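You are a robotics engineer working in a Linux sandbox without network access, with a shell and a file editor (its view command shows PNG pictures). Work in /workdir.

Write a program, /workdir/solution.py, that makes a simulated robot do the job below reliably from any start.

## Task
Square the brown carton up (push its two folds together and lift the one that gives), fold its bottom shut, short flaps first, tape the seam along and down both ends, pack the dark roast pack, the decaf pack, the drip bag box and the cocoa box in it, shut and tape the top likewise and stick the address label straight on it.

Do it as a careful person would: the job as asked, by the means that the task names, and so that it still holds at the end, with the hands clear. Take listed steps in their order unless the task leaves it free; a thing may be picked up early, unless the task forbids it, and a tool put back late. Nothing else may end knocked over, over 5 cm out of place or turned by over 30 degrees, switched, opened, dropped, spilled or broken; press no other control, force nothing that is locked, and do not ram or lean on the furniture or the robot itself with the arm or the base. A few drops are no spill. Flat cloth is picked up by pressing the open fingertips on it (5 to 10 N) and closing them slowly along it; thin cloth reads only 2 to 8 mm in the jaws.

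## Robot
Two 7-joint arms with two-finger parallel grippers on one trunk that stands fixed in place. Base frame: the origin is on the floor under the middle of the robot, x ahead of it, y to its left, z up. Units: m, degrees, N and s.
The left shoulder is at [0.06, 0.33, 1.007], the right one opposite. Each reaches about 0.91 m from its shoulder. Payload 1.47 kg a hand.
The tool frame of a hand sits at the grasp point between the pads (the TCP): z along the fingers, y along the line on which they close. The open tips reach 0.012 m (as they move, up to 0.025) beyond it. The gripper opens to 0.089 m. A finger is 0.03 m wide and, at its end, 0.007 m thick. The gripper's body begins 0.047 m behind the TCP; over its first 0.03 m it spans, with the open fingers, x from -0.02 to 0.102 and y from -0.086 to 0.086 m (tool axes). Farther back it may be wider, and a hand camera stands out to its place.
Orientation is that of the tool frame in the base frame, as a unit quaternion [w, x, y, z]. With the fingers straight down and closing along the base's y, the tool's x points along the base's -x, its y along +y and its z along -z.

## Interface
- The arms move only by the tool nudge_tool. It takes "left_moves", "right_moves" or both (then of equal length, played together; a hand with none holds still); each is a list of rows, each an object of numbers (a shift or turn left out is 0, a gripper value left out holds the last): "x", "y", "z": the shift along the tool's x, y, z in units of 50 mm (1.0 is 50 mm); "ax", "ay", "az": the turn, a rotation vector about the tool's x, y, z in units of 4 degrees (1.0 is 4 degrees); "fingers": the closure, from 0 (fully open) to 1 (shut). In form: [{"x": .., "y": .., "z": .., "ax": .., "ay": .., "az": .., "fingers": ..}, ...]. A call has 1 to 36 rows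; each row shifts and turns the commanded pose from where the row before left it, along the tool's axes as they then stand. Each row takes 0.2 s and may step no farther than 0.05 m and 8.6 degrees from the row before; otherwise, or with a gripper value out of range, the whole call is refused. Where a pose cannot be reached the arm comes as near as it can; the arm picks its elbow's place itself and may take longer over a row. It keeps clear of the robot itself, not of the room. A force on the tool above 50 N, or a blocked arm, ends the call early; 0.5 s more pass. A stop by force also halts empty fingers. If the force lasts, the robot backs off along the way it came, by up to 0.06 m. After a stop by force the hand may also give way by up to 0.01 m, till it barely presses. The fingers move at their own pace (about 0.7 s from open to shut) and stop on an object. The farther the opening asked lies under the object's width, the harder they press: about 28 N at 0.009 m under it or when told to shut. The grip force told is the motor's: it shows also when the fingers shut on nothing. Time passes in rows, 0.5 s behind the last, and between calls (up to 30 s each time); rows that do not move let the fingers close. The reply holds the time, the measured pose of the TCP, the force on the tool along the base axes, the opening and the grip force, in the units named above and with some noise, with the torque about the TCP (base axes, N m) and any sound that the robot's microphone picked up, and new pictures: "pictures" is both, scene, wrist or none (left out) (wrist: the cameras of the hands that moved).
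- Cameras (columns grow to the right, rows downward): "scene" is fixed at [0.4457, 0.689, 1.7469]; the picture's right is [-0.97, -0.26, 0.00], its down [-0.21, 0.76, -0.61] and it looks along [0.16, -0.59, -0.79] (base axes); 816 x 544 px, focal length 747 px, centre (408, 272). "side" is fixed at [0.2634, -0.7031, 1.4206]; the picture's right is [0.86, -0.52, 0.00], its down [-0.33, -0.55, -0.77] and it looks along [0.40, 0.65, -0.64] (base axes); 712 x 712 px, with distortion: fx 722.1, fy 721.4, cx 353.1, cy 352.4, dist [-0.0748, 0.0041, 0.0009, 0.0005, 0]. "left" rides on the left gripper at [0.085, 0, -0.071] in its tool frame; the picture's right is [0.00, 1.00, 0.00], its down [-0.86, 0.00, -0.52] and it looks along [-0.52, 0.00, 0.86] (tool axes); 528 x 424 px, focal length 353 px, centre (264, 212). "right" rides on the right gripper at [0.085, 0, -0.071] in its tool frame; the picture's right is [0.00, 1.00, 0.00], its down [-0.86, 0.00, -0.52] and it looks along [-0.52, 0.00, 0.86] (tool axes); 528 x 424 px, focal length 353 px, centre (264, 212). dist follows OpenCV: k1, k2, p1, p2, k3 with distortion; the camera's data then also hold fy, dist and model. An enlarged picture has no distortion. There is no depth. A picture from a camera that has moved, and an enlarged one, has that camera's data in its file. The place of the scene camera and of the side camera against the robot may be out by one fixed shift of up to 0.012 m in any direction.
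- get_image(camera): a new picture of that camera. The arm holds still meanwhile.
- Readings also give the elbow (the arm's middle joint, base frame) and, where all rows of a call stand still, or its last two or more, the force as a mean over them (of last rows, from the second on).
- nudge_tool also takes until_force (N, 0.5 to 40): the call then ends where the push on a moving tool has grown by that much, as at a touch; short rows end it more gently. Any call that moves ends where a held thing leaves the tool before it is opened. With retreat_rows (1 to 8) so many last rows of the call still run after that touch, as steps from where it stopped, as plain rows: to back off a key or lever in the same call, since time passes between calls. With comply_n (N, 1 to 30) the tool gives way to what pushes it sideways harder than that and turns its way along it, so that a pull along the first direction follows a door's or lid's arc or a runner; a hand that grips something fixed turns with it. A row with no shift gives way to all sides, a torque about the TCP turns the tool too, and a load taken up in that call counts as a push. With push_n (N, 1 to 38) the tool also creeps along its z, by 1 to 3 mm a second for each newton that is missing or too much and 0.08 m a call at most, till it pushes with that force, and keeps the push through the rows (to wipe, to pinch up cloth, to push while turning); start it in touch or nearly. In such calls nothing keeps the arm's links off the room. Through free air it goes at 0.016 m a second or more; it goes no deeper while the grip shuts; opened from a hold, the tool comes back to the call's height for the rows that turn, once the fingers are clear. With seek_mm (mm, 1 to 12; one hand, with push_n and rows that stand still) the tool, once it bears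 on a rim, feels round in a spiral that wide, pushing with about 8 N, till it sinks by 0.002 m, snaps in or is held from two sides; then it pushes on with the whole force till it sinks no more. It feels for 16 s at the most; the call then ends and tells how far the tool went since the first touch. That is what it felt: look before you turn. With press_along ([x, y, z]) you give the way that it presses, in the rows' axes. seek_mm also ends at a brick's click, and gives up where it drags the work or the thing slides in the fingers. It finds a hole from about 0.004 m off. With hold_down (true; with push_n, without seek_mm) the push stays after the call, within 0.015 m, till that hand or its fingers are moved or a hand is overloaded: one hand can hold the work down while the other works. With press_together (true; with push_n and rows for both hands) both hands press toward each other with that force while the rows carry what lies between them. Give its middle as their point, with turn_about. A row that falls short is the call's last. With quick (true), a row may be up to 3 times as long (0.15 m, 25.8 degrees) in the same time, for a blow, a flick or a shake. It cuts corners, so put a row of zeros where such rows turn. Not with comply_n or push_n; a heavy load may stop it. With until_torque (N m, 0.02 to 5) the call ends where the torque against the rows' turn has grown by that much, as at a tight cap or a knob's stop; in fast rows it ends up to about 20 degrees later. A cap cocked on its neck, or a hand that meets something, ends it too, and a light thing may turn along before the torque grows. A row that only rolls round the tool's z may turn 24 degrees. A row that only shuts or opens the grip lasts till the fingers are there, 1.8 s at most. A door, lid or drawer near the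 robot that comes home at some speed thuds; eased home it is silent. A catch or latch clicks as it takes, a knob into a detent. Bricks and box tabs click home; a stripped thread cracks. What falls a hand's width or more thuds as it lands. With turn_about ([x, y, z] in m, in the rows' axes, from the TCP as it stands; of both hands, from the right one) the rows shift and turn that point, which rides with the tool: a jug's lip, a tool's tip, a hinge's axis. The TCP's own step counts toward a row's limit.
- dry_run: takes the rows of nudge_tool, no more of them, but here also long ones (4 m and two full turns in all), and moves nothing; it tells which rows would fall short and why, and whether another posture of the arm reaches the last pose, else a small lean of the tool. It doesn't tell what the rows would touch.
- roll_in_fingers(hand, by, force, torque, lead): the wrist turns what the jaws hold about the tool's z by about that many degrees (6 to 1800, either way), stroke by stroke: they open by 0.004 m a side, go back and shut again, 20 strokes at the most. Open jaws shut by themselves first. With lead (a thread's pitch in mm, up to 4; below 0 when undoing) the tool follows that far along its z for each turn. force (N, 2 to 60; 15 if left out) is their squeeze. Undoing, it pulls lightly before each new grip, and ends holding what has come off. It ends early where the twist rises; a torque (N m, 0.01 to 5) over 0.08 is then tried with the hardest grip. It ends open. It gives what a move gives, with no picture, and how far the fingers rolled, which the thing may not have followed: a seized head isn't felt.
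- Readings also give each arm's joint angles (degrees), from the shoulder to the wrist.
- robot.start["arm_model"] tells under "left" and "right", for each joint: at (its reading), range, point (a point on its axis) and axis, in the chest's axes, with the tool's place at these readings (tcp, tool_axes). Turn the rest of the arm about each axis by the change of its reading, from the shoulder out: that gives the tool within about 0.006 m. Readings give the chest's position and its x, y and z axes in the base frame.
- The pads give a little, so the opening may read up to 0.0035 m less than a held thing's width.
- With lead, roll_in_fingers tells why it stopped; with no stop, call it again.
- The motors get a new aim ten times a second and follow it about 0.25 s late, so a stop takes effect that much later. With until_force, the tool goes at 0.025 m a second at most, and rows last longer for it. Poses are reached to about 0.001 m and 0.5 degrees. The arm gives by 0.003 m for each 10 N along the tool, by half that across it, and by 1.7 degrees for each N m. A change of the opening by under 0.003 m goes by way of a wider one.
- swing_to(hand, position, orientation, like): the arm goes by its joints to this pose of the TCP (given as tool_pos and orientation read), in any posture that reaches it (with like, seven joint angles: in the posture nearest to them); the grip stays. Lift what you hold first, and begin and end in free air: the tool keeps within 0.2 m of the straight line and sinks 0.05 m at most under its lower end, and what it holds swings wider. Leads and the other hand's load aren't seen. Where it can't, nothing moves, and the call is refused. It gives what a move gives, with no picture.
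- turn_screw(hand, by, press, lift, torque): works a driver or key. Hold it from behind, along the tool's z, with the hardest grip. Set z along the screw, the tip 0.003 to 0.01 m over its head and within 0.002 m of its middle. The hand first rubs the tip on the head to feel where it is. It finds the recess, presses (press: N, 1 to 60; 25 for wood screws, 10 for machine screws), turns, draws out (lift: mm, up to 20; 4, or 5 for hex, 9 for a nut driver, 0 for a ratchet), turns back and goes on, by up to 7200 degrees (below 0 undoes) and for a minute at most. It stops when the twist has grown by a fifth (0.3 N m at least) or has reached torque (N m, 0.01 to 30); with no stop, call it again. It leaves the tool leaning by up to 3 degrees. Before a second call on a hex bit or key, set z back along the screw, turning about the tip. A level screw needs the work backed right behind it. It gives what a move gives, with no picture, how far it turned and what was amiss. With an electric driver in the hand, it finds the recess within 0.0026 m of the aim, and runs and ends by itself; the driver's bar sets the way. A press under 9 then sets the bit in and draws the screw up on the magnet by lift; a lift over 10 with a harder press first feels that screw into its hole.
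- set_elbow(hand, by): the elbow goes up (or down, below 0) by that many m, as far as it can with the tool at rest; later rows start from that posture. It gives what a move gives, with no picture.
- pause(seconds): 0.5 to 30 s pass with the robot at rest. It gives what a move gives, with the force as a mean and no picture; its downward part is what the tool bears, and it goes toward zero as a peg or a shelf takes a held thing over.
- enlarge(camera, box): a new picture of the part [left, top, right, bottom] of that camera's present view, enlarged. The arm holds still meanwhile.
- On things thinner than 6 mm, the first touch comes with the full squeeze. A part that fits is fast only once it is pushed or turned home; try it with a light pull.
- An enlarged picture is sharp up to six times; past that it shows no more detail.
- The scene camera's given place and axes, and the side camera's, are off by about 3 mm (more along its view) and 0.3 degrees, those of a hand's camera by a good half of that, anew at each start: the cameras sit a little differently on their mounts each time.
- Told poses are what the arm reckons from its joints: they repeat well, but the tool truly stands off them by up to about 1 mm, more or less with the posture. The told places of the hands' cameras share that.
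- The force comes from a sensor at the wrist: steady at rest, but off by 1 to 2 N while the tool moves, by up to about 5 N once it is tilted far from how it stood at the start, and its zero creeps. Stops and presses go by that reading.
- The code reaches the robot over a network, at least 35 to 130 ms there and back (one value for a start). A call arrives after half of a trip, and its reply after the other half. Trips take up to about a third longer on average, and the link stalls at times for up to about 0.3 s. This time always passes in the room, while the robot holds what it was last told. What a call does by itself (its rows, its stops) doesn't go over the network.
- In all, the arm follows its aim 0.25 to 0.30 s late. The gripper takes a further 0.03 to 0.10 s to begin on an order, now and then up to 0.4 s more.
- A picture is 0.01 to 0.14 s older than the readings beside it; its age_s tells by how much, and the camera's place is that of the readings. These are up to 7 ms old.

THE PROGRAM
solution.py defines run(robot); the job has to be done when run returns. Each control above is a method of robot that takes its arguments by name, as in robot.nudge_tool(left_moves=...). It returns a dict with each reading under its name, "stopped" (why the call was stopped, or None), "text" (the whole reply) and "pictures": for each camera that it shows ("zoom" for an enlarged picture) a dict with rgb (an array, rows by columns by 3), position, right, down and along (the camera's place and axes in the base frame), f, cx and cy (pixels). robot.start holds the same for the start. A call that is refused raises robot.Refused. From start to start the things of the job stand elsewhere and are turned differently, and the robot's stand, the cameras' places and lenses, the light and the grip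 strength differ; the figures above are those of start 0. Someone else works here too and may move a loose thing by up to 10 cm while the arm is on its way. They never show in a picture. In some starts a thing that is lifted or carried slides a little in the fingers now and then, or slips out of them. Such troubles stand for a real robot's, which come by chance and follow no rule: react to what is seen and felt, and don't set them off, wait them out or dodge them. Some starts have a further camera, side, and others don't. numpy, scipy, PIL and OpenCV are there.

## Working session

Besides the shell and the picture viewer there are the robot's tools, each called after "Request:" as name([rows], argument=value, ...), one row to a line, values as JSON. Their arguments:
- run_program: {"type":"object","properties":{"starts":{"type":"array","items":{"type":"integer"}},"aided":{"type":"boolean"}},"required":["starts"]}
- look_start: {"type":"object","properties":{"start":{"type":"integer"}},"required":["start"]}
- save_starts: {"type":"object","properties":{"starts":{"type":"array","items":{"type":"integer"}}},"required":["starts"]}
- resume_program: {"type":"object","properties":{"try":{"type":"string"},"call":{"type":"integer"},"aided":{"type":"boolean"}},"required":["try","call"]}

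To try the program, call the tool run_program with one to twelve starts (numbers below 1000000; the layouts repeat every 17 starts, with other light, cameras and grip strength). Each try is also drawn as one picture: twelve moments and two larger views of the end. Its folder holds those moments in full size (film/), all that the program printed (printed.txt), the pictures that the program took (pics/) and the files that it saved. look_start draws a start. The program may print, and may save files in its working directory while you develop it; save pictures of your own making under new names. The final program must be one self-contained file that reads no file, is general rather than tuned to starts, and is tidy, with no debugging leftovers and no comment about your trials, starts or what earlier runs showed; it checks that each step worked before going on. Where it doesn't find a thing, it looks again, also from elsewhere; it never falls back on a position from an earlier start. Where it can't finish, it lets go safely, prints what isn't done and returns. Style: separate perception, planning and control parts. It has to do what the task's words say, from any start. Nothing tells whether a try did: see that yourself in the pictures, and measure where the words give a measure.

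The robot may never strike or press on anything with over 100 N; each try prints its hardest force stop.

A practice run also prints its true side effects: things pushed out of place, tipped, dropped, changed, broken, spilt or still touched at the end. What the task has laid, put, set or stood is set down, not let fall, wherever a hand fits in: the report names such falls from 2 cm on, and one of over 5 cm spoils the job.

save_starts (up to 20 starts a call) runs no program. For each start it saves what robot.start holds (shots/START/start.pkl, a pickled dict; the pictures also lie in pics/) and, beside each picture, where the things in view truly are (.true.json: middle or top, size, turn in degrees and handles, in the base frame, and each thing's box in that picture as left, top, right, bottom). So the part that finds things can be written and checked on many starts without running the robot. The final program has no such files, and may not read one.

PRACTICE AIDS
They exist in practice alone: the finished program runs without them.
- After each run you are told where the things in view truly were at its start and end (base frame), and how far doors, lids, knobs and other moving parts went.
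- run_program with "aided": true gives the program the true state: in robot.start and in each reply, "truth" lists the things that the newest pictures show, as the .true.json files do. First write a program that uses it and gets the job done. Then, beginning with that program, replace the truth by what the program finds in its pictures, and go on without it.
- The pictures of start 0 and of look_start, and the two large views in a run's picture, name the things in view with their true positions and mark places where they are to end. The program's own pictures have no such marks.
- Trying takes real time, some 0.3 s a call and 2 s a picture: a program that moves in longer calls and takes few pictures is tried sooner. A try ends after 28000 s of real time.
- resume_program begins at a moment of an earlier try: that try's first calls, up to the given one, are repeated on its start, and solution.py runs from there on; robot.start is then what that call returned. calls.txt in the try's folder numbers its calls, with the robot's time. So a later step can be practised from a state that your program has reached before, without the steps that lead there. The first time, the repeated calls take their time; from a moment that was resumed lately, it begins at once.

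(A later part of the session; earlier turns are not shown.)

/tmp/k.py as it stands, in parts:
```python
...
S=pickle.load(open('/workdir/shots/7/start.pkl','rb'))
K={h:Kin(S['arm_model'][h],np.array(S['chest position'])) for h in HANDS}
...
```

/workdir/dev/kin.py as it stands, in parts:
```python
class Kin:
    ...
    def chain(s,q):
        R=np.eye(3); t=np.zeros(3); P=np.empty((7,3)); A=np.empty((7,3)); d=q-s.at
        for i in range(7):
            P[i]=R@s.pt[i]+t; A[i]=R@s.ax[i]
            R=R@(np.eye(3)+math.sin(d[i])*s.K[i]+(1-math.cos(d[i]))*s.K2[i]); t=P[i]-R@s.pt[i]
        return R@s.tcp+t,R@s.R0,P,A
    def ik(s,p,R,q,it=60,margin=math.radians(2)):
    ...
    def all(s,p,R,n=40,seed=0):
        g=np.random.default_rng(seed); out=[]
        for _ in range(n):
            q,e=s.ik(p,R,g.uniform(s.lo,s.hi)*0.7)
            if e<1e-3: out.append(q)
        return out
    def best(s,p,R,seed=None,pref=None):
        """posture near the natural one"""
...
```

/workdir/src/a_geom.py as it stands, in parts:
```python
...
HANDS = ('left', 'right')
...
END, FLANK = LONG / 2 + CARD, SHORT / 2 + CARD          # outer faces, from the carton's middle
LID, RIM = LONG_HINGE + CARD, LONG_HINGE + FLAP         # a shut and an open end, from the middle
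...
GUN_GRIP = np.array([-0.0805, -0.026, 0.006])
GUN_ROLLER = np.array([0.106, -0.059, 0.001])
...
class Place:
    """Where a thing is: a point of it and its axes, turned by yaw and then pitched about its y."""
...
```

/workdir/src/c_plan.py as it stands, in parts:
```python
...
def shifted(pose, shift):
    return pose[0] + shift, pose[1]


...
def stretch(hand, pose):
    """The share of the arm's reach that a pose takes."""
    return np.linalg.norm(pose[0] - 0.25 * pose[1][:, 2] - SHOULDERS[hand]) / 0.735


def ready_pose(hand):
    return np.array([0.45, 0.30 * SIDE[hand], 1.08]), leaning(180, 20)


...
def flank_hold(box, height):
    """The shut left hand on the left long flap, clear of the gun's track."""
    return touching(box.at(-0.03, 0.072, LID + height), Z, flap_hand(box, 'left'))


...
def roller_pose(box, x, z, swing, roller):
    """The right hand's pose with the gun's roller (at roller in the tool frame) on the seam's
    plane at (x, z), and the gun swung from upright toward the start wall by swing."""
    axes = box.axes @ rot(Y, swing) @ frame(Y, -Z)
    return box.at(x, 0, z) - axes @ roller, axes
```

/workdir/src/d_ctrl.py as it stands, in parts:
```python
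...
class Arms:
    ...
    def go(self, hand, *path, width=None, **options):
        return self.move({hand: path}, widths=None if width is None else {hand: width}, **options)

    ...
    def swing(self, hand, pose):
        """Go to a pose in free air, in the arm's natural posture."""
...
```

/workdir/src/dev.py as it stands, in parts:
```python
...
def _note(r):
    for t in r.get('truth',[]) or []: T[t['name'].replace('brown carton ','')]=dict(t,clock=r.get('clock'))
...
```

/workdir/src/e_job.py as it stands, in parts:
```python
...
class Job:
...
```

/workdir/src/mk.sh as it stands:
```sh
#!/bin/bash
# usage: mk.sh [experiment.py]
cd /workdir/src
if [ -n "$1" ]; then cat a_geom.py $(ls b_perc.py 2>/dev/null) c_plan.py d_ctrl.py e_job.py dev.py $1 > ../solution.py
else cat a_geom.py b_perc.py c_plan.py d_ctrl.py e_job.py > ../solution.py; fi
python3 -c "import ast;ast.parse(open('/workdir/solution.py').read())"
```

```bash
cd /workdir; grep -n "stopped in" runs/042_start7/printed.txt | head -2; ls runs/042_start7/film runs/042_start7/pics; cat /tmp/k.py | head -60; cat dev/kin.py
```

```text
18:14 t185.1/76 r[830 -266 949] F[1.3 -0.7 -4.4] w22 q[-30 53 34 82 100 46 102] !! stopped in row 15 (right hand): the force on the tool changed by as much as was asked; the commanded pose now 
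runs/042_start7/film:
00_149s.png
01_149s.png
02_149s.png
03_157s.png
04_166s.png
05_176s.png
06_176s.png
07_186s.png
08_197s.png
09_207s.png
10_207s.png
11_207s.png

runs/042_start7/pics:
084_right.json
084_right.png
085_scene.json
085_scene.png
116_scene.json
116_scene.png
import pickle
for f in ('a_geom','c_plan'): exec(open(f'/workdir/src/{f}.py').read())
Rot=Rotation
exec(open('/workdir/dev/kin.py').read())
S=pickle.load(open('/workdir/shots/7/start.pkl','rb'))
K={h:Kin(S['arm_model'][h],np.array(S['chest position'])) for h in HANDS}
def chk(n,h,P):
    P=P if isinstance(P,list) else [P]
    s=[stretch(h,p) for p in P]; q=K[h].best(*P[int(np.argmax(s))])
    print(n,h,'max stretch %.3f'%max(s),'first',np.round(P[0][0],3),None if q is None else np.round(q).astype(int))
if __name__=='__main__':
    tube=Place([0.65,-0.0097,0.8535],0,-90); up=Place(WORK_POINT+RIM*Z,WORK_YAW); lo=Place(WORK_POINT+LID*Z,WORK_YAW)
    for h in HANDS:
        chk('stand',h,[clamp_poses(p,0,(0.03,-0.01))[h] for p in stand_up_path(tube)])
        chk('flip',h,[clamp_poses(p,0,(0.0,-0.02))[h] for p in turn_over_path(up)])
        chk('high',h,shifted(clamp_poses(up,0.07,(0.03,-0.01))[h],0.12*Z))
        chk('long',h,[long_flap_pose(up,h,a,0,-0.03*(h=='left')) for a in (0,45,90)])
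    for e in (-1,1): chk('short','right',[short_flap_pose(up,e,0,0.035),short_flap_pose(up,e,45,0.05)])
    chk('hold','left',[short_flaps_hold(up,z) for z in (0.125,0.08,0.04,0)])
    chk('seam','left',seam_hold(up,0.1)); chk('flank','left',flank_hold(up,0.03))
    r=(GUN_ROLLER-GUN_GRIP)*(1,-1,-1)
    for b in (up,lo):
        for a in ((END+.032,LID-.055,64),(END+.045,LID+.08,35),(0.05,LID+.12,0),(-END-.012,LID-.07,-82)): chk(a,'right',roller_pose(b,*a,r))
class Kin:
    """Forward and inverse kinematics of one arm from the told model."""
    def __init__(s,m,chest):
        s.at=np.radians(m['at']); s.lo,s.hi=np.radians(np.array(m['range'])).T
        s.pt=np.array(m['point'])+chest; s.ax=np.array([unit(a) for a in m['axis']])
        s.tcp=np.array(m['tcp'])+chest; s.R0=Rot.from_matrix(np.array(m['tool_axes']).T).as_matrix()
        s.K=[np.array([[0,-a[2],a[1]],[a[2],0,-a[0]],[-a[1],a[0],0]]) for a in s.ax]; s.K2=[k@k for k in s.K]
    def chain(s,q):
        R=np.eye(3); t=np.zeros(3); P=np.empty((7,3)); A=np.empty((7,3)); d=q-s.at
        for i in range(7):
            P[i]=R@s.pt[i]+t; A[i]=R@s.ax[i]
            R=R@(np.eye(3)+math.sin(d[i])*s.K[i]+(1-math.cos(d[i]))*s.K2[i]); t=P[i]-R@s.pt[i]
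        return R@s.tcp+t,R@s.R0,P,A
    def ik(s,p,R,q,it=60,margin=math.radians(2)):
        q=np.array(q,float)
        for _ in range(it):
            pp,RR,P,A=s.chain(q)
            e=np.r_[p-pp,0.3*Rot.from_matrix(R@RR.T).as_rotvec()]
            n=np.linalg.norm(e)
            if n<2e-4: break
            J=np.vstack([np.cross(A,pp-P).T,0.3*A.T])
            for _ in range(3):
                dq=J.T@np.linalg.solve(J@J.T+(1e-4+0.05*n*n)*np.eye(6),e)
                bad=((q<=s.lo+margin)&(dq<0))|((q>=s.hi-margin)&(dq>0))
                if not bad.any(): break
                J[:,bad]=0
            q=np.clip(q+dq*min(1,0.4/max(1e-9,np.abs(dq).max())),s.lo+margin,s.hi-margin)
        return q,n
    def all(s,p,R,n=40,seed=0):
        g=np.random.default_rng(seed); out=[]
        for _ in range(n):
            q,e=s.ik(p,R,g.uniform(s.lo,s.hi)*0.7)
            if e<1e-3: out.append(q)
        return out
    def best(s,p,R,seed=None,pref=None):
        """posture near the natural one"""
        pref=np.radians([0,20,0,100,0,60,0]) if pref is None else np.radians(pref); w=np.array([.5,.5,1,.1,.3,.3,.15])
        best=None
        seeds=[np.radians(seed)] if seed is not None else [np.radians([a,20,0,100,j5,j6,j7]) for a in (10,) for j5,j6 in((0,60),(70,70),(-70,70),(0,-30)) for j7 in(-90,0,90)]
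        for q in seeds:
            q,e=s.ik(p,R,q)
            if e>1e-3: continue
            for _ in range(25):
                pp,RR,P,A=s.chain(q); J=np.vstack([np.cross(A,pp-P).T,0.3*A.T]); n=np.linalg.svd(J)[2][-1]
                t=-(n@(w*(q-pref)))/(n@(w*n))
                if abs(t)<0.01: break
                q2,e2=s.ik(p,R,q+n*np.clip(t*0.6,-.2,.2))
                if e2>1e-3: break
                q=q2
            c=w@(q-pref)**2
            if best is None or c<best[0]: best=(c,q)
        return None if best is None else np.degrees(best[1])
```

View /workdir/runs/042_start7/film.png

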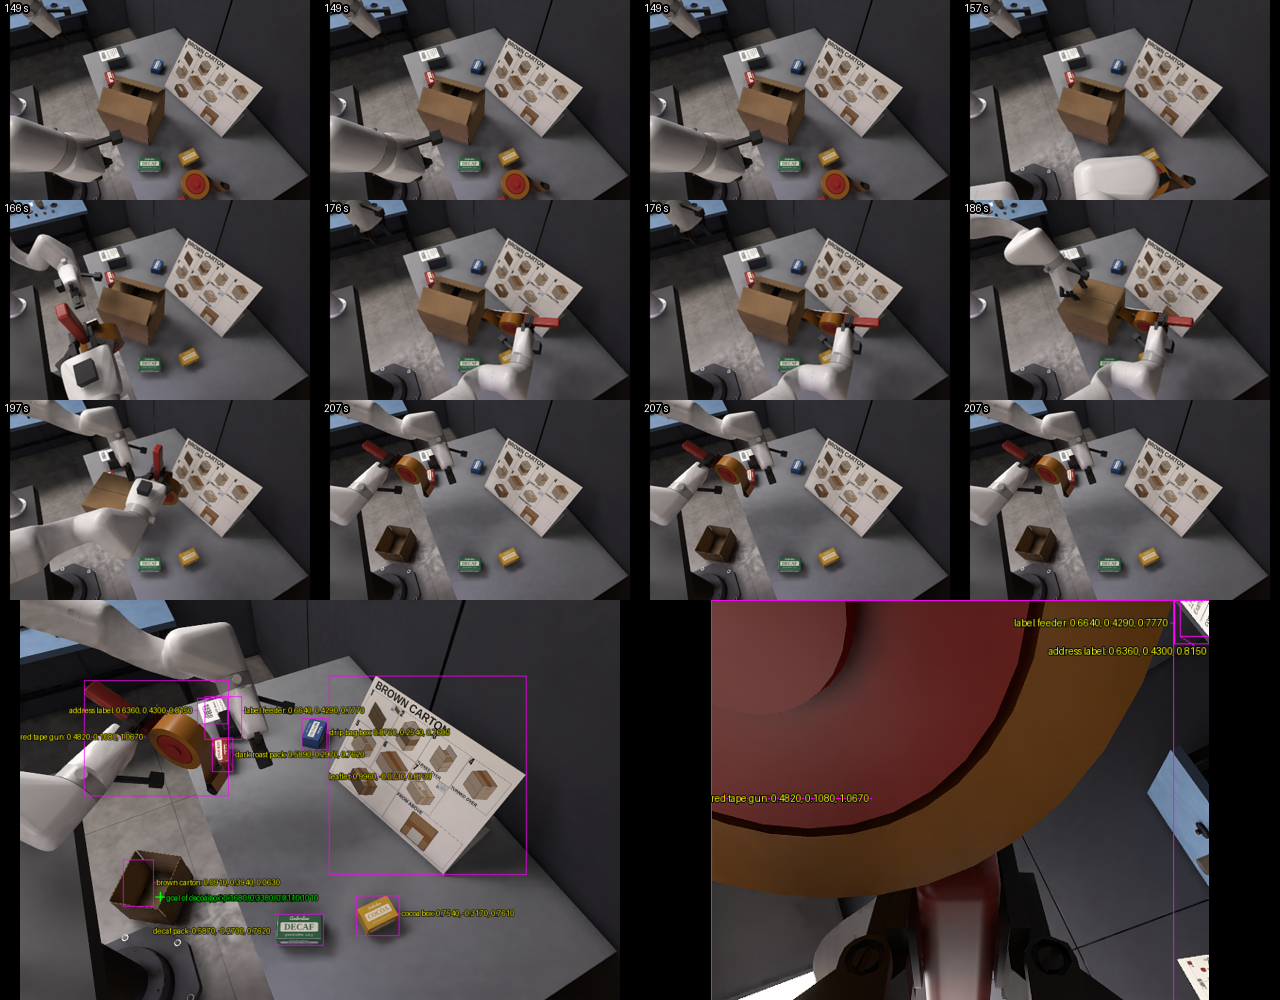

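```bash
cd /workdir; cat > /tmp/k2.py <<'EOF'
exec(open('/tmp/k.py').read().split("if __name__")[0])
print(S['arm_model']['right']['range'])
up=Place([0.619,-0.04,0.891],-46); r=(GUN_ROLLER-GUN_GRIP)*(1,-1,-1)
k=K['right']
p,R,P,A=k.chain(np.radians([-40,-58,84,128,176,32,5])); print(p,'\n',P.round(3))
p,R,P,A=k.chain(np.radians([-19,-9,49,125,154,34,29])); print(p,'\n',P.round(3))
pose=roller_pose(up,-END-.012,LID-.07,-82,r); print(pose[0],pose[0]-0.25*pose[1][:,2])
Q=k.all(*pose,n=120)
rows=[]
for q in Q:
    P=k.chain(q)[2]; rows.append((np.degrees(q).round().astype(int).tolist(),P[3].round(2).tolist(),P[5].round(2).tolist()))
for x in sorted(rows,key=lambda r:r[1][2])[::3]: print(x)
EOF
python3 /tmp/k2.py
```

```text
[[-175.0, 175.0], [-116.0, 118.0], [-175.0, 175.0], [-3.0, 181.0], [-175.0, 175.0], [-95.0, 178.0], [-175.0, 175.0]]
[0.44546992 0.13574042 1.07905221] 
 [[ 0.06  -0.33   1.007]
 [ 0.06  -0.33   1.007]
 [-0.13  -0.17   1.162]
 [-0.095 -0.132  1.167]
 [ 0.219  0.017  1.116]
 [ 0.219  0.017  1.116]
 [ 0.336  0.034  1.079]]
[0.56391928 0.01297874 1.13916276] 
 [[ 0.06  -0.33   1.007]
 [ 0.06  -0.33   1.007]
 [ 0.017 -0.315  1.297]
 [ 0.062 -0.289  1.302]
 [ 0.36  -0.132  1.204]
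 [ 0.36  -0.132  1.204]
 [ 0.456 -0.091  1.138]]
[0.40312106 0.1763514  0.93913463] [0.22328611 0.00268681 0.93913463]
([5, 115, 94, 126, -17, -84, -9], [0.32, -0.25, 0.88], [0.18, 0.06, 0.96])
([-52, -113, 90, 136, 3, -52, -151], [-0.07, -0.09, 0.89], [0.27, -0.05, 0.97])
([127, 98, -81, 136, 13, -54, -173], [-0.07, -0.07, 0.96], [0.28, -0.05, 0.94])
([-21, 87, 80, 136, 172, 72, -162], [0.35, -0.39, 1.01], [0.28, -0.05, 0.95])
([-21, 88, 80, 136, 171, 71, -163], [0.35, -0.39, 1.01], [0.28, -0.05, 0.95])
([-21, 86, 80, 136, 172, 72, -161], [0.35, -0.39, 1.02], [0.28, -0.05, 0.95])
([-20, 84, 79, 136, 173, 72, -160], [0.35, -0.38, 1.03], [0.28, -0.05, 0.96])
([-20, 84, 80, 136, 173, 72, -160], [0.35, -0.38, 1.03], [0.28, -0.05, 0.96])
([-20, 84, 80, 136, 173, 72, -160], [0.35, -0.38, 1.03], [0.28, -0.05, 0.95])
([-66, -66, 121, 132, 24, -64, 144], [-0.01, -0.06, 1.1], [0.26, -0.03, 0.89])
([21, 61, 53, 124, 7, -89, 53], [0.3, -0.19, 1.12], [0.19, 0.04, 0.88])
([-70, -60, 127, 131, 25, -66, 136], [0.01, -0.06, 1.12], [0.26, -0.03, 0.88])
([-73, -58, 130, 131, 25, -67, 133], [0.02, -0.06, 1.13], [0.26, -0.03, 0.88])
([27, 55, 44, 125, 10, -88, 62], [0.28, -0.18, 1.14], [0.19, 0.04, 0.88])
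([-74, -57, 131, 131, 25, -68, 132], [0.02, -0.06, 1.14], [0.25, -0.03, 0.88])
([135, 57, -74, 129, -155, 41, -44], [-0.08, -0.11, 1.15], [0.19, 0.04, 1.0])
([-47, -53, 107, 129, -155, 43, -48], [-0.07, -0.12, 1.17], [0.2, 0.04, 1.0])
([-97, -45, 159, 128, 24, -76, 108], [0.11, -0.09, 1.18], [0.23, -0.0, 0.86])
([86, 46, -25, 128, 24, -75, 111], [0.1, -0.09, 1.18], [0.24, -0.01, 0.86])
([65, 43, -1, 127, 21, -80, 95], [0.16, -0.11, 1.19], [0.22, 0.01, 0.86])
([-9, 46, 70, 136, -173, 72, -127], [0.29, -0.32, 1.2], [0.26, -0.03, 0.99])
([123, 34, -61, 132, -155, 51, -67], [-0.0, -0.15, 1.24], [0.21, 0.02, 1.01])
([-172, -27, -127, 135, -165, 68, -109], [0.21, -0.27, 1.26], [0.25, -0.02, 1.01])
([30, 19, 32, 135, -162, 65, -100], [0.16, -0.24, 1.27], [0.24, -0.01, 1.01])
```

```bash
cd /workdir; cat > /tmp/k3.py <<'EOF'
exec(open('/tmp/k.py').read().split("if __name__")[0])
k=K['right']; r=(GUN_ROLLER-GUN_GRIP)*(1,-1,-1)
def path(b,s0,s1):
    P=[roller_pose(b,END+.032,LID-.055,s0,r),roller_pose(b,END+.012,LID-.0,s0,r)]
    P+=[roller_pose(b,END,LID+.012,s,r) for s in np.linspace(s0,0,6)]
    P+=[roller_pose(b,x,LID+.012,0,r) for x in np.linspace(END,-END,6)]
    P+=[roller_pose(b,-END-.006,LID+.006,s,r) for s in np.linspace(0,s1,8)]
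    P+=[roller_pose(b,-END-.012,LID-z,s1,r) for z in (0,.035,.07)]
    return P
for w in ((0.612,-0.04),(0.612,-0.09),(0.64,-0.09),(0.66,-0.14),(0.60,0.0)):
  for yaw in (-20,-30,-38,-47):
    out=[]
    for zc in (0.891,0.7995):
        b=Place([*w,zc],yaw); P=path(b,62,-66)
        q=k.best(*P[1],seed=[-30,50,34,80,100,45,100]); st=max(stretch('right',p) for p in P)
        if q is None: out.append('st %.3f none'%st); continue
        q=np.radians(q); Q=[]; E=0
        for p in P[1:]:
            q,e=k.ik(*p,q); Q.append(np.degrees(q)); E=max(E,e)
        Q=np.array(Q); C=k.chain(q)[2]
        out.append('st %.3f e%.0f j5max %.0f end %s wr%s el%s'%(st,E*1000,Q[:,4].max(),Q[-1].round().astype(int),C[4].round(2),C[3].round(2)))
    print(w,yaw,' | '.join(out))
EOF
python3 /tmp/k3.py
```

```text
(0.612, -0.04) -20 st 1.054 none | st 1.070 none
(0.612, -0.04) -30 st 0.972 e0 j5max 173 end [-25 -27  79 153 173  61 -36] wr[ 0.21 -0.1   1.05] el[-0.03 -0.23  1.27] | st 0.989 e0 j5max 170 end [-13  26  58 151 162  70 -83] wr[ 0.26 -0.13  0.97] el[ 0.22 -0.32  1.26]
(0.612, -0.04) -38 st 0.902 e20 j5max 173 end [ -31 -114   91  141  173   45   53] wr[ 0.17 -0.02  0.97] el[-0.14 -0.15  0.89] | st 0.921 e11 j5max 173 end [ -35   95   73  141  159   56 -149] wr[ 0.29 -0.11  0.9 ] el[ 0.33 -0.46  0.96]
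(0.612, -0.04) -47 st 0.820 e0 j5max 173 end [ -39 -114   90  127  173   30   54] wr[0.19 0.04 0.95] el[-0.11 -0.12  0.89] | st 0.840 e35 j5max 173 end [ -37 -114   97  122  173   23   55] wr[0.18 0.06 0.89] el[-0.12 -0.13  0.88]
(0.612, -0.09) -20 st 1.062 none | st 1.078 none
(0.612, -0.09) -30 st 0.984 e0 j5max 169 end [-22 -37  73 161 169  67 -25] wr[ 0.2  -0.14  1.04] el[-0.08 -0.22  1.25] | st 1.000 e0 j5max 167 end [-29  24  65 158 155  70 -80] wr[ 0.26 -0.18  0.97] el[ 0.2  -0.35  1.27]
(0.612, -0.09) -38 st 0.916 e9 j5max 173 end [ 133  -79  -93  151  173   52 -142] wr[ 0.29 -0.16  1.  ] el[ 0.29 -0.51  1.06] | st 0.934 e2 j5max 173 end [ 149  -48 -110  151  163   68 -106] wr[ 0.27 -0.14  0.95] el[ 0.28 -0.4   1.19]
(0.612, -0.09) -47 st 0.836 e7 j5max 173 end [ -34 -114   92  137  173   36   54] wr[ 0.19 -0.    0.96] el[-0.13 -0.14  0.89] | st 0.856 e43 j5max 173 end [ -32 -114  101  132  173   28   56] wr[0.17 0.01 0.9 ] el[-0.14 -0.15  0.88]
(0.64, -0.09) -20 st 1.100 none | st 1.115 none
(0.64, -0.09) -30 st 1.021 none | st 1.037 none
(0.64, -0.09) -38 st 0.953 e4 j5max 173 end [ 38  -3   9 148 173  56 -62] wr[ 0.26 -0.11  1.06] el[ 0.08 -0.3   1.3 ] | st 0.971 e1 j5max 173 end [-15  29  57 148 167  70 -86] wr[ 0.28 -0.13  0.97] el[ 0.23 -0.33  1.25]
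(0.64, -0.09) -47 st 0.873 e12 j5max 173 end [ -40 -114   90  135  173   39   53] wr[ 0.21 -0.    0.96] el[-0.11 -0.12  0.89] | st 0.892 e48 j5max 173 end [ -37 -114   99  130  173   31   55] wr[0.2  0.02 0.9 ] el[-0.12 -0.13  0.88]
(0.66, -0.14) -20 st 1.138 none | st 1.152 none
(0.66, -0.14) -30 st 1.062 none | st 1.078 none
(0.66, -0.14) -38 st 0.997 e0 j5max 169 end [-37 -29  79 154 169  64 -32] wr[ 0.25 -0.14  1.05] el[-0.02 -0.21  1.27] | st 1.014 none
(0.66, -0.14) -47 st 0.919 e23 j5max 173 end [ -42 -114   91  142  173   47   53] wr[ 0.23 -0.05  0.97] el[-0.1  -0.11  0.89] | st 0.937 e11 j5max 173 end [ -45   93   73  141  159   54 -146] wr[ 0.33 -0.16  0.91] el[ 0.3  -0.5   0.98]
(0.6, 0.0) -20 st 1.035 none | st 1.051 none
(0.6, 0.0) -30 st 0.951 e8 j5max 173 end [ 32  -1  23 147 173  56 -62] wr[ 0.23 -0.08  1.06] el[ 0.08 -0.29  1.3 ] | st 0.968 e0 j5max 173 end [-11  35  61 146 166  68 -92] wr[ 0.26 -0.09  0.96] el[ 0.26 -0.32  1.23]
(0.6, 0.0) -38 st 0.879 e13 j5max 173 end [ -32 -114   90  134  173   39   53] wr[0.16 0.02 0.96] el[-0.14 -0.14  0.89] | st 0.897 e48 j5max 173 end [ -30 -114   98  129  173   31   55] wr[0.15 0.04 0.9 ] el[-0.14 -0.15  0.88]
(0.6, 0.0) -47 st 0.794 e0 j5max 173 end [ -41 -107   89  119  173   24   48] wr[0.18 0.09 0.96] el[-0.12 -0.11  0.92] | st 0.815 e24 j5max 173 end [140 116 -85 114 173  17  57] wr[0.17 0.09 0.88] el[-0.11 -0.12  0.87]
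```

```bash
cd /workdir; cat > /tmp/k4.py <<'EOF'
exec(open('/tmp/k3.py').read().split("for w in")[0])
for w in ((0.612,-0.04),(0.63,-0.08)):
  for yaw in (-33,-40,-47):
   for zc in (0.891,0.7995):
    b=Place([*w,zc],yaw); P=path(b,62,-68); st=max(stretch('right',p) for p in P)
    for seed in ([-30,50,34,80,-80,-45,-80],[-40,75,70,80,30,45,100],[0,40,0,80,-60,-45,-80]):
        q,e=k.ik(*P[0],np.radians(seed))
        if e>1e-3: print(w,yaw,zc,'none',seed); continue
        Q=[]; E=0
        for p in P:
            q,e=k.ik(*p,q); Q.append(np.degrees(q)); E=max(E,e)
        Q=np.array(Q); C=k.chain(q)[2]
        print(w,yaw,zc,'st %.2f e%.0f'%(st,E*1000),Q[0].round().astype(int),Q[10].round().astype(int),Q[-1].round().astype(int),'wr',C[4].round(2),'el',C[3].round(2))
EOF
python3 /tmp/k4.py
```

```text
(0.612, -0.04) -33 0.891 none [-30, 50, 34, 80, -80, -45, -80]
(0.612, -0.04) -33 0.891 st 0.95 e0 [-27  81  64  49  40  42 132] [-55  69 105 117  43  -9  72] [-10  68  74 148  -7 -80  49] wr [ 0.18 -0.06  0.95] el [ 0.34 -0.33  1.1 ]
(0.612, -0.04) -33 0.891 none [0, 40, 0, 80, -60, -45, -80]
(0.612, -0.04) -33 0.7995 none [-30, 50, 34, 80, -80, -45, -80]
(0.612, -0.04) -33 0.7995 st 0.96 e0 [-22  92  63  38  38  46 127] [-54  85 101 121  41 -14  58] [-12  96  67 144 -24 -77  30] wr [ 0.17 -0.05  0.88] el [ 0.35 -0.35  0.96]
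(0.612, -0.04) -33 0.7995 none [0, 40, 0, 80, -60, -45, -80]
(0.612, -0.04) -40 0.891 none [-30, 50, 34, 80, -80, -45, -80]
(0.612, -0.04) -40 0.891 st 0.88 e0 [-40  78  70  71  47  28 121] [-53  75 108 121  39 -24  72] [  2  63  69 138   1 -85  56] wr [ 0.18 -0.01  0.94] el [ 0.33 -0.27  1.12]
(0.612, -0.04) -40 0.891 none [0, 40, 0, 80, -60, -45, -80]
(0.612, -0.04) -40 0.7995 none [-30, 50, 34, 80, -80, -45, -80]
(0.612, -0.04) -40 0.7995 st 0.90 e0 [-38  88  69  65  45  31 115] [-51  94 105 126  34 -29  59] [  0  91  67 133 -18 -86  38] wr [ 0.17 -0.    0.87] el [ 0.35 -0.28  0.98]
(0.612, -0.04) -40 0.7995 none [0, 40, 0, 80, -60, -45, -80]
(0.612, -0.04) -47 0.891 none [-30, 50, 34, 80, -80, -45, -80]
(0.612, -0.04) -47 0.891 st 0.82 e0 [-51  79  78  85  54  15 109] [-49  79 111 124  35 -37  73] [ 12  63  66 127   8 -87  57] wr [0.19 0.04 0.94] el [ 0.32 -0.23  1.12]
(0.612, -0.04) -47 0.891 none [0, 40, 0, 80, -60, -45, -80]
(0.612, -0.04) -47 0.7995 none [-30, 50, 34, 80, -80, -45, -80]
(0.612, -0.04) -47 0.7995 st 0.84 e0 [-49  89  76  80  51  18 102] [-47 100 108 129  27 -42  59] [  9  89  68 122 -12 -89  41] wr [0.18 0.05 0.86] el [ 0.34 -0.24  0.99]
(0.612, -0.04) -47 0.7995 none [0, 40, 0, 80, -60, -45, -80]
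(0.63, -0.08) -33 0.891 none [-30, 50, 34, 80, -80, -45, -80]
(0.63, -0.08) -33 0.891 none [-40, 75, 70, 80, 30, 45, 100]
(0.63, -0.08) -33 0.891 none [0, 40, 0, 80, -60, -45, -80]
(0.63, -0.08) -33 0.7995 none [-30, 50, 34, 80, -80, -45, -80]
(0.63, -0.08) -33 0.7995 none [-40, 75, 70, 80, 30, 45, 100]
(0.63, -0.08) -33 0.7995 none [0, 40, 0, 80, -60, -45, -80]
(0.63, -0.08) -40 0.891 none [-30, 50, 34, 80, -80, -45, -80]
(0.63, -0.08) -40 0.891 st 0.92 e0 [-38  79  66  60  43  35 127] [-59  72 107 119  43 -15  71] [ -8  66  72 144  -3 -83  52] wr [ 0.2  -0.05  0.94] el [ 0.34 -0.32  1.11]
(0.63, -0.08) -40 0.891 none [0, 40, 0, 80, -60, -45, -80]
(0.63, -0.08) -40 0.7995 none [-30, 50, 34, 80, -80, -45, -80]
(0.63, -0.08) -40 0.7995 st 0.94 e0 [-35  89  65  53  42  39 121] [-57  89 103 123  39 -21  58] [-11  93  67 139 -22 -82  34] wr [ 0.19 -0.04  0.87] el [ 0.36 -0.34  0.97]
(0.63, -0.08) -40 0.7995 none [0, 40, 0, 80, -60, -45, -80]
(0.63, -0.08) -47 0.891 none [-30, 50, 34, 80, -80, -45, -80]
(0.63, -0.08) -47 0.891 st 0.86 e0 [-49  77  73  77  50  23 116] [-55  77 110 123  38 -30  71] [  2  63  68 134   4 -86  56] wr [0.21 0.   0.94] el [ 0.33 -0.27  1.12]
(0.63, -0.08) -47 0.891 none [0, 40, 0, 80, -60, -45, -80]
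(0.63, -0.08) -47 0.7995 none [-30, 50, 34, 80, -80, -45, -80]
(0.63, -0.08) -47 0.7995 st 0.88 e0 [-47  87  71  72  48  26 109] [-53  97 107 127  32 -35  58] [  0  90  68 129 -15 -88  39] wr [0.2  0.01 0.87] el [ 0.35 -0.28  0.99]
(0.63, -0.08) -47 0.7995 none [0, 40, 0, 80, -60, -45, -80]
```

```bash
cd /workdir/src; cat > x4.py <<'EOF'
def run(robot):
    _note(robot.start); j=Job(robot); a=j.arms
    r=(GUN_ROLLER-GUN_GRIP)*(1,-1,-1)
    a.go('left',shifted(a.aim['left'],0.1*Z+0.05*Y))
    for h in HANDS: a.swing(h,ready_pose(h))
    def parts(b,s0=62,s1=-68):
        at=lambda x,z,s: roller_pose(b,x,z,s,r)
        return [[at(END+.045,LID+.08,35),at(END+.032,LID-.055,s0)],[at(END+.012,LID,s0),at(END,LID+.012,s0/2),at(END-.02,LID+.012,0)],[at(-END,LID+.012,0)],
            [at(-END-.006,LID+.006,s1/2)],[at(-END-.012,LID,s1),at(-END-.012,LID-.07,s1)],[at(-END-.012,LID-.07,-30),at(-END-.06,LID+.05,-10)]]
    for yaw in (-35,-45):
      for zc in (0.891,0.7995):
        b=Place([0.612,-0.04,zc],yaw); print('=====',yaw,zc)
        try:
            a.NATURAL_POSTURE=[-53,75,108,121,39,-24,72]
            a.swing('right',roller_pose(b,0.05,LID+0.12,0,r))
            a.go('left',flank_hold(b,0.0))
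            for P in parts(b): a.go('right',*P)
        except Trouble as e: print('TROUBLE',e)
        a.go('left',ready_pose('left')); a.go('right',roller_pose(b,0.05,LID+0.12,0,r))
EOF
./mk.sh x4.py
```

```text
(no output)
```

Request:
run_program(starts=[7], aided=true)

```text
start 7: the program ran to its end; ended at 106 s after 42 calls; force stops 0; side effects: none; picture: runs/043_start7/film.png
truly, at the start (base frame, m): brown carton middle [0.655, 0.1, 0.742], turned -90.0 degrees; dark roast pack middle [0.588, 0.28, 0.762], turned -95.0 degrees; brown carton inside top [0.605, 0.099, 0.838], turned -90.0 degrees; decaf pack middle [0.587, -0.27, 0.762], turned -26.0 degrees; drip bag box middle [0.876, 0.254, 0.76], turned -134.0 degrees; cocoa box middle [0.754, -0.317, 0.761], turned -1.0 degrees; address label middle [0.636, 0.43, 0.815], turned -94.0 degrees; brown carton back bottom flap middle [0.551, -0.091, 0.752], turned to 0.0 degrees (shut 90.0, open 0.0); brown carton right bottom flap middle [0.555, -0.106, 0.745], turned to -0.0 degrees (shut 90.0, open 0.0); brown carton back wall middle [0.655, -0.09, 0.752], turned to 178.0 degrees (shut 90.0, open 0.0); brown carton right wall middle [0.655, -0.106, 0.745], turned to 2.0 degrees (shut 90.0, open 0.0); brown carton front bottom flap middle [0.551, 0.099, 0.742], turned to 0.0 degrees (shut 90.0, open 0.0); brown carton left bottom flap middle [0.555, 0.114, 0.749], turned to 0.0 degrees (shut 90.0, open 0.0); brown carton left wall middle [0.654, 0.115, 0.749], turned to 2.0 degrees (shut 90.0, open 0.0); brown carton back top flap middle [0.759, -0.09, 0.752], turned to 0.0 degrees (shut 90.0, open 0.0); brown carton right top flap middle [0.755, -0.105, 0.745], turned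 to -0.0 degrees (shut 90.0, open 0.0)
truly, at the end (base frame, m): brown carton middle [0.655, 0.1, 0.742], turned -90.0 degrees; dark roast pack middle [0.588, 0.28, 0.762], turned -95.0 degrees; brown carton inside top [0.605, 0.099, 0.838], turned -90.0 degrees; decaf pack middle [0.587, -0.27, 0.762], turned -26.0 degrees; drip bag box middle [0.876, 0.254, 0.76], turned -134.0 degrees; cocoa box middle [0.754, -0.317, 0.761], turned -1.0 degrees; address label middle [0.636, 0.43, 0.815], turned -94.0 degrees; brown carton left bottom flap middle [0.555, 0.114, 0.749], turned to 0.0 degrees (shut 90.0, open 0.0); label feeder middle [0.664, 0.429, 0.777], turned -94.0 degrees; brown carton front bottom flap middle [0.551, 0.099, 0.742], turned to 0.0 degrees (shut 90.0, open 0.0); brown carton back wall middle [0.655, -0.09, 0.752], turned to 178.0 degrees (shut 90.0, open 0.0); brown carton right wall middle [0.655, -0.106, 0.745], turned to 2.0 degrees (shut 90.0, open 0.0); brown carton back top flap middle [0.759, -0.09, 0.752], turned to 0.0 degrees (shut 90.0, open 0.0); brown carton back bottom flap middle [0.551, -0.091, 0.752], turned to 0.0 degrees (shut 90.0, open 0.0); brown carton right top flap middle [0.755, -0.105, 0.745], turned to -0.0 degrees (shut 90.0, open 0.0); brown carton left wall middle [0.654, 0.115, 0.749], turned to 2.0 degrees (shut 90.0, open 0.0)
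truly, parts that move: brown carton back bottom flap turns from 90 (shut) to 0 (open) degrees: 0 at the start, 0 to 0 on the way, 0 at the end; brown carton right bottom flap turns from 90 (shut) to 0 (open) degrees: -0 at the start, -0 to -0 on the way, -0 at the end; brown carton back wall turns from 90 (shut) to 0 (open) degrees: 178 at the start, 178 to 178 on the way, 178 at the end; brown carton right wall turns from 90 (shut) to 0 (open) degrees: 2 at the start, 2 to 2 on the way, 2 at the end; brown carton front bottom flap turns from 90 (shut) to 0 (open) degrees: 0 at the start, 0 to 0 on the way, 0 at the end; brown carton left bottom flap turns from 90 (shut) to 0 (open) degrees: 0 at the start, 0 to 0 on the way, 0 at the end; brown carton left wall turns from 90 (shut) to 0 (open) degrees: 2 at the start, 2 to 2 on the way, 2 at the end; brown carton back top flap turns from 90 (shut) to 0 (open) degrees: 0 at the start, 0 to 0 on the way, 0 at the end
pose is out of reach
11 t29.1/26 l[449 300 1081] F[0.1 0.4 0.0] w89 q[4 -33 1 135 -1 58 5] 
12 t32.7/28 r[675 -92 1258] F[0.9 -0.4 0.1] w89 q[-109 -8 115 101 109 52 71] 
===== -35 0.7995
13 t35.7/31 r[677 -92 1165] F[0.8 -0.6 0.0] w89 q[-56 65 104 113 46 -6 72] 
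14 t38.3/33 l[630 53 882] F[0.2 0.4 -0.1] w89 q[11 32 4 97 55 54 -22] 
15 t41.3/36 r[876 -231 864] F[0.8 -1.0 0.5] w89 q[-27 88 62 48 44 42 122] 
16 t44.9/39 r[713 -116 1057] F[0.8 -0.5 0.0] w89 q[-54 79 96 110 46 -3 57] 
17 t46.7/41 r[544 2 1057] F[0.8 -0.4 0.1] w89 q[-41 102 109 139 28 -46 60] 
18 t48.3/42 r[448 69 1038] F[0.8 -0.7 -0.3] w89 q[-28 95 99 147 10 -64 46] 
19 t51.1/44 r[375 121 890] F[0.7 -0.4 -0.1] w89 q[-9 95 68 141 -22 -80 32] 
20 t53.5/47 r[467 57 1099] F[0.7 -0.5 -0.3] w89 q[-30 90 110 143 24 -61 66] 
21 t56.9/49 l[451 300 1080] F[0.0 0.3 0.0] w89 q[5 -33 0 135 -2 58 6] 
22 t59.6/52 r[676 -89 1166] F[0.5 -0.5 0.0] w89 q[-55 64 104 111 55 -4 64] 
===== -45 0.891
23 t60.7/53 r[667 -101 1256] F[0.9 -0.7 -0.6] w89 q[-57 52 111 107 61 -15 71] 
24 t63.1/55 l[643 48 973] F[-0.1 -0.6 -0.3] w89 q[12 27 2 90 50 62 -11] 
25 t66.9/58 r[839 -274 955] F[0.8 -0.4 -0.5] w89 q[-46 72 69 80 64 24 107] 
26 t69.5/60 r[698 -134 1150] F[1.1 -0.7 -0.2] w89 q[-52 79 112 111 58 -24 48] 
27 t71.5/63 r[552 13 1151] F[1.0 -0.3 -0.4] w89 q[-30 88 118 130 31 -62 68] 
28 t73.1/64 r[470 95 1131] F[0.8 -0.4 -0.4] w89 q[-17 73 105 133 22 -73 57] 
29 t75.2/66 r[406 158 982] F[0.8 -0.4 -0.4] w89 q[6 71 73 130 3 -87 47] 
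30 t77.6/68 r[486 79 1192] F[0.7 -0.5 -0.3] w89 q[-18 74 116 127 32 -70 70] 
31 t80.0/70 l[450 300 1080] F[-0.3 -0.2 -0.2] w89 q[6 -33 -0 135 -2 58 6] 
32 t82.0/71 r[667 -102 1260] F[0.6 -0.1 -0.3] w89 q[-44 70 122 98 76 -34 36] 
===== -45 0.7995
33 t83.6/73 r[668 -103 1166] F[0.7 -0.5 -0.4] w89 q[-53 73 109 119 40 -27 74] 
34 t87.0/76 l[643 50 884] F[0.1 -0.1 -0.4] w89 q[12 34 3 94 55 55 -20] 
35 t90.0/79 r[839 -274 862] F[0.8 -0.6 -0.3] w89 q[-46 87 72 76 52 23 105] 
36 t92.7/81 r[697 -132 1058] F[0.9 -0.3 0.1] w89 q[-54 92 105 120 37 -25 57] 
37 t94.5/83 r[550 13 1058] F[0.8 -0.5 -0.3] w89 q[-32 100 106 138 16 -61 69] 
38 t96.0/84 r[469 96 1038] F[0.9 -0.2 -0.6] w89 q[-15 86 94 137 5 -77 56] 
39 t98.0/86 r[405 160 890] F[0.6 -0.4 -0.2] w89 q[8 87 66 125 -12 -89 44] 
40 t100.5/88 r[485 80 1099] F[0.9 -0.2 -0.7] w89 q[-18 86 106 135 17 -74 71] 
41 t104.0/91 l[450 300 1081] F[-0.2 0.1 -0.1] w89 q[6 -33 -0 135 -3 58 7] 
42 t106.2/94 r[666 -102 1166] F[0.6 -0.2 -0.3] w89 q[-50 78 114 117 49 -31 59]
```

```bash
cd /workdir; head -16 runs/043_start7/printed.txt | cut -c1-260
```

```text
1 t1.2/1 l[417 249 1167] F[-0.2 0.1 0.0] w89 q[83 -33 -46 101 -24 102 -143] 
       C[655 100 742] y-90 t0 
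2 t4.9/4 l[450 300 1079] F[-0.3 0.1 -0.1] w89 q[3 -33 2 135 -1 58 5] 
3 t8.7/7 r[450 -300 1080] F[0.1 0.2 -0.4] w89 q[2 -33 2 135 -0 58 5] 
===== -35 0.891
4 t11.6/10 r[677 -92 1258] F[1.0 -0.6 -0.3] w89 q[-61 35 97 101 74 15 70] 
5 t14.0/12 l[630 53 975] F[0.3 -0.3 0.6] w89 q[11 25 2 93 50 62 -12] 
6 t17.2/15 r[876 -230 953] F[0.9 -0.7 -0.1] w89 q[-27 74 52 55 58 43 124] 
7 t20.6/18 r[713 -117 1149] F[0.6 -0.5 -0.4] w89 q[-55 51 90 102 74 12 53] 
8 t22.5/20 r[544 2 1147] F[0.7 -0.3 -0.5] w89 q[-70 33 109 122 142 17 4] 
9 t24.9/22 r[448 69 1130] F[0.8 -0.3 -0.2] w89 q[-90 21 136 133 165 27 -35] 
10 t26.5/23 r[390 110 1065] F[1.0 -0.7 -0.2] w89 q[-123 12 175 142 175 41 -59] !! row 5 (row 5: joint 3, 5 at its end (1 is at the shoulder); short by 0.023 m and 6.0 degrees)
TROUBLE a pose is out of reach
11 t29.1/26 l[449 300 1081] F[0.1 0.4 0.0] w89 q[4 -33 1 135 -1 58 5] 
12 t32.7/28 r[675 -92 1258] F[0.9 -0.4 0.1] w89 q[-109 -8 115 101 109 52 71] 
===== -35 0.7995
```

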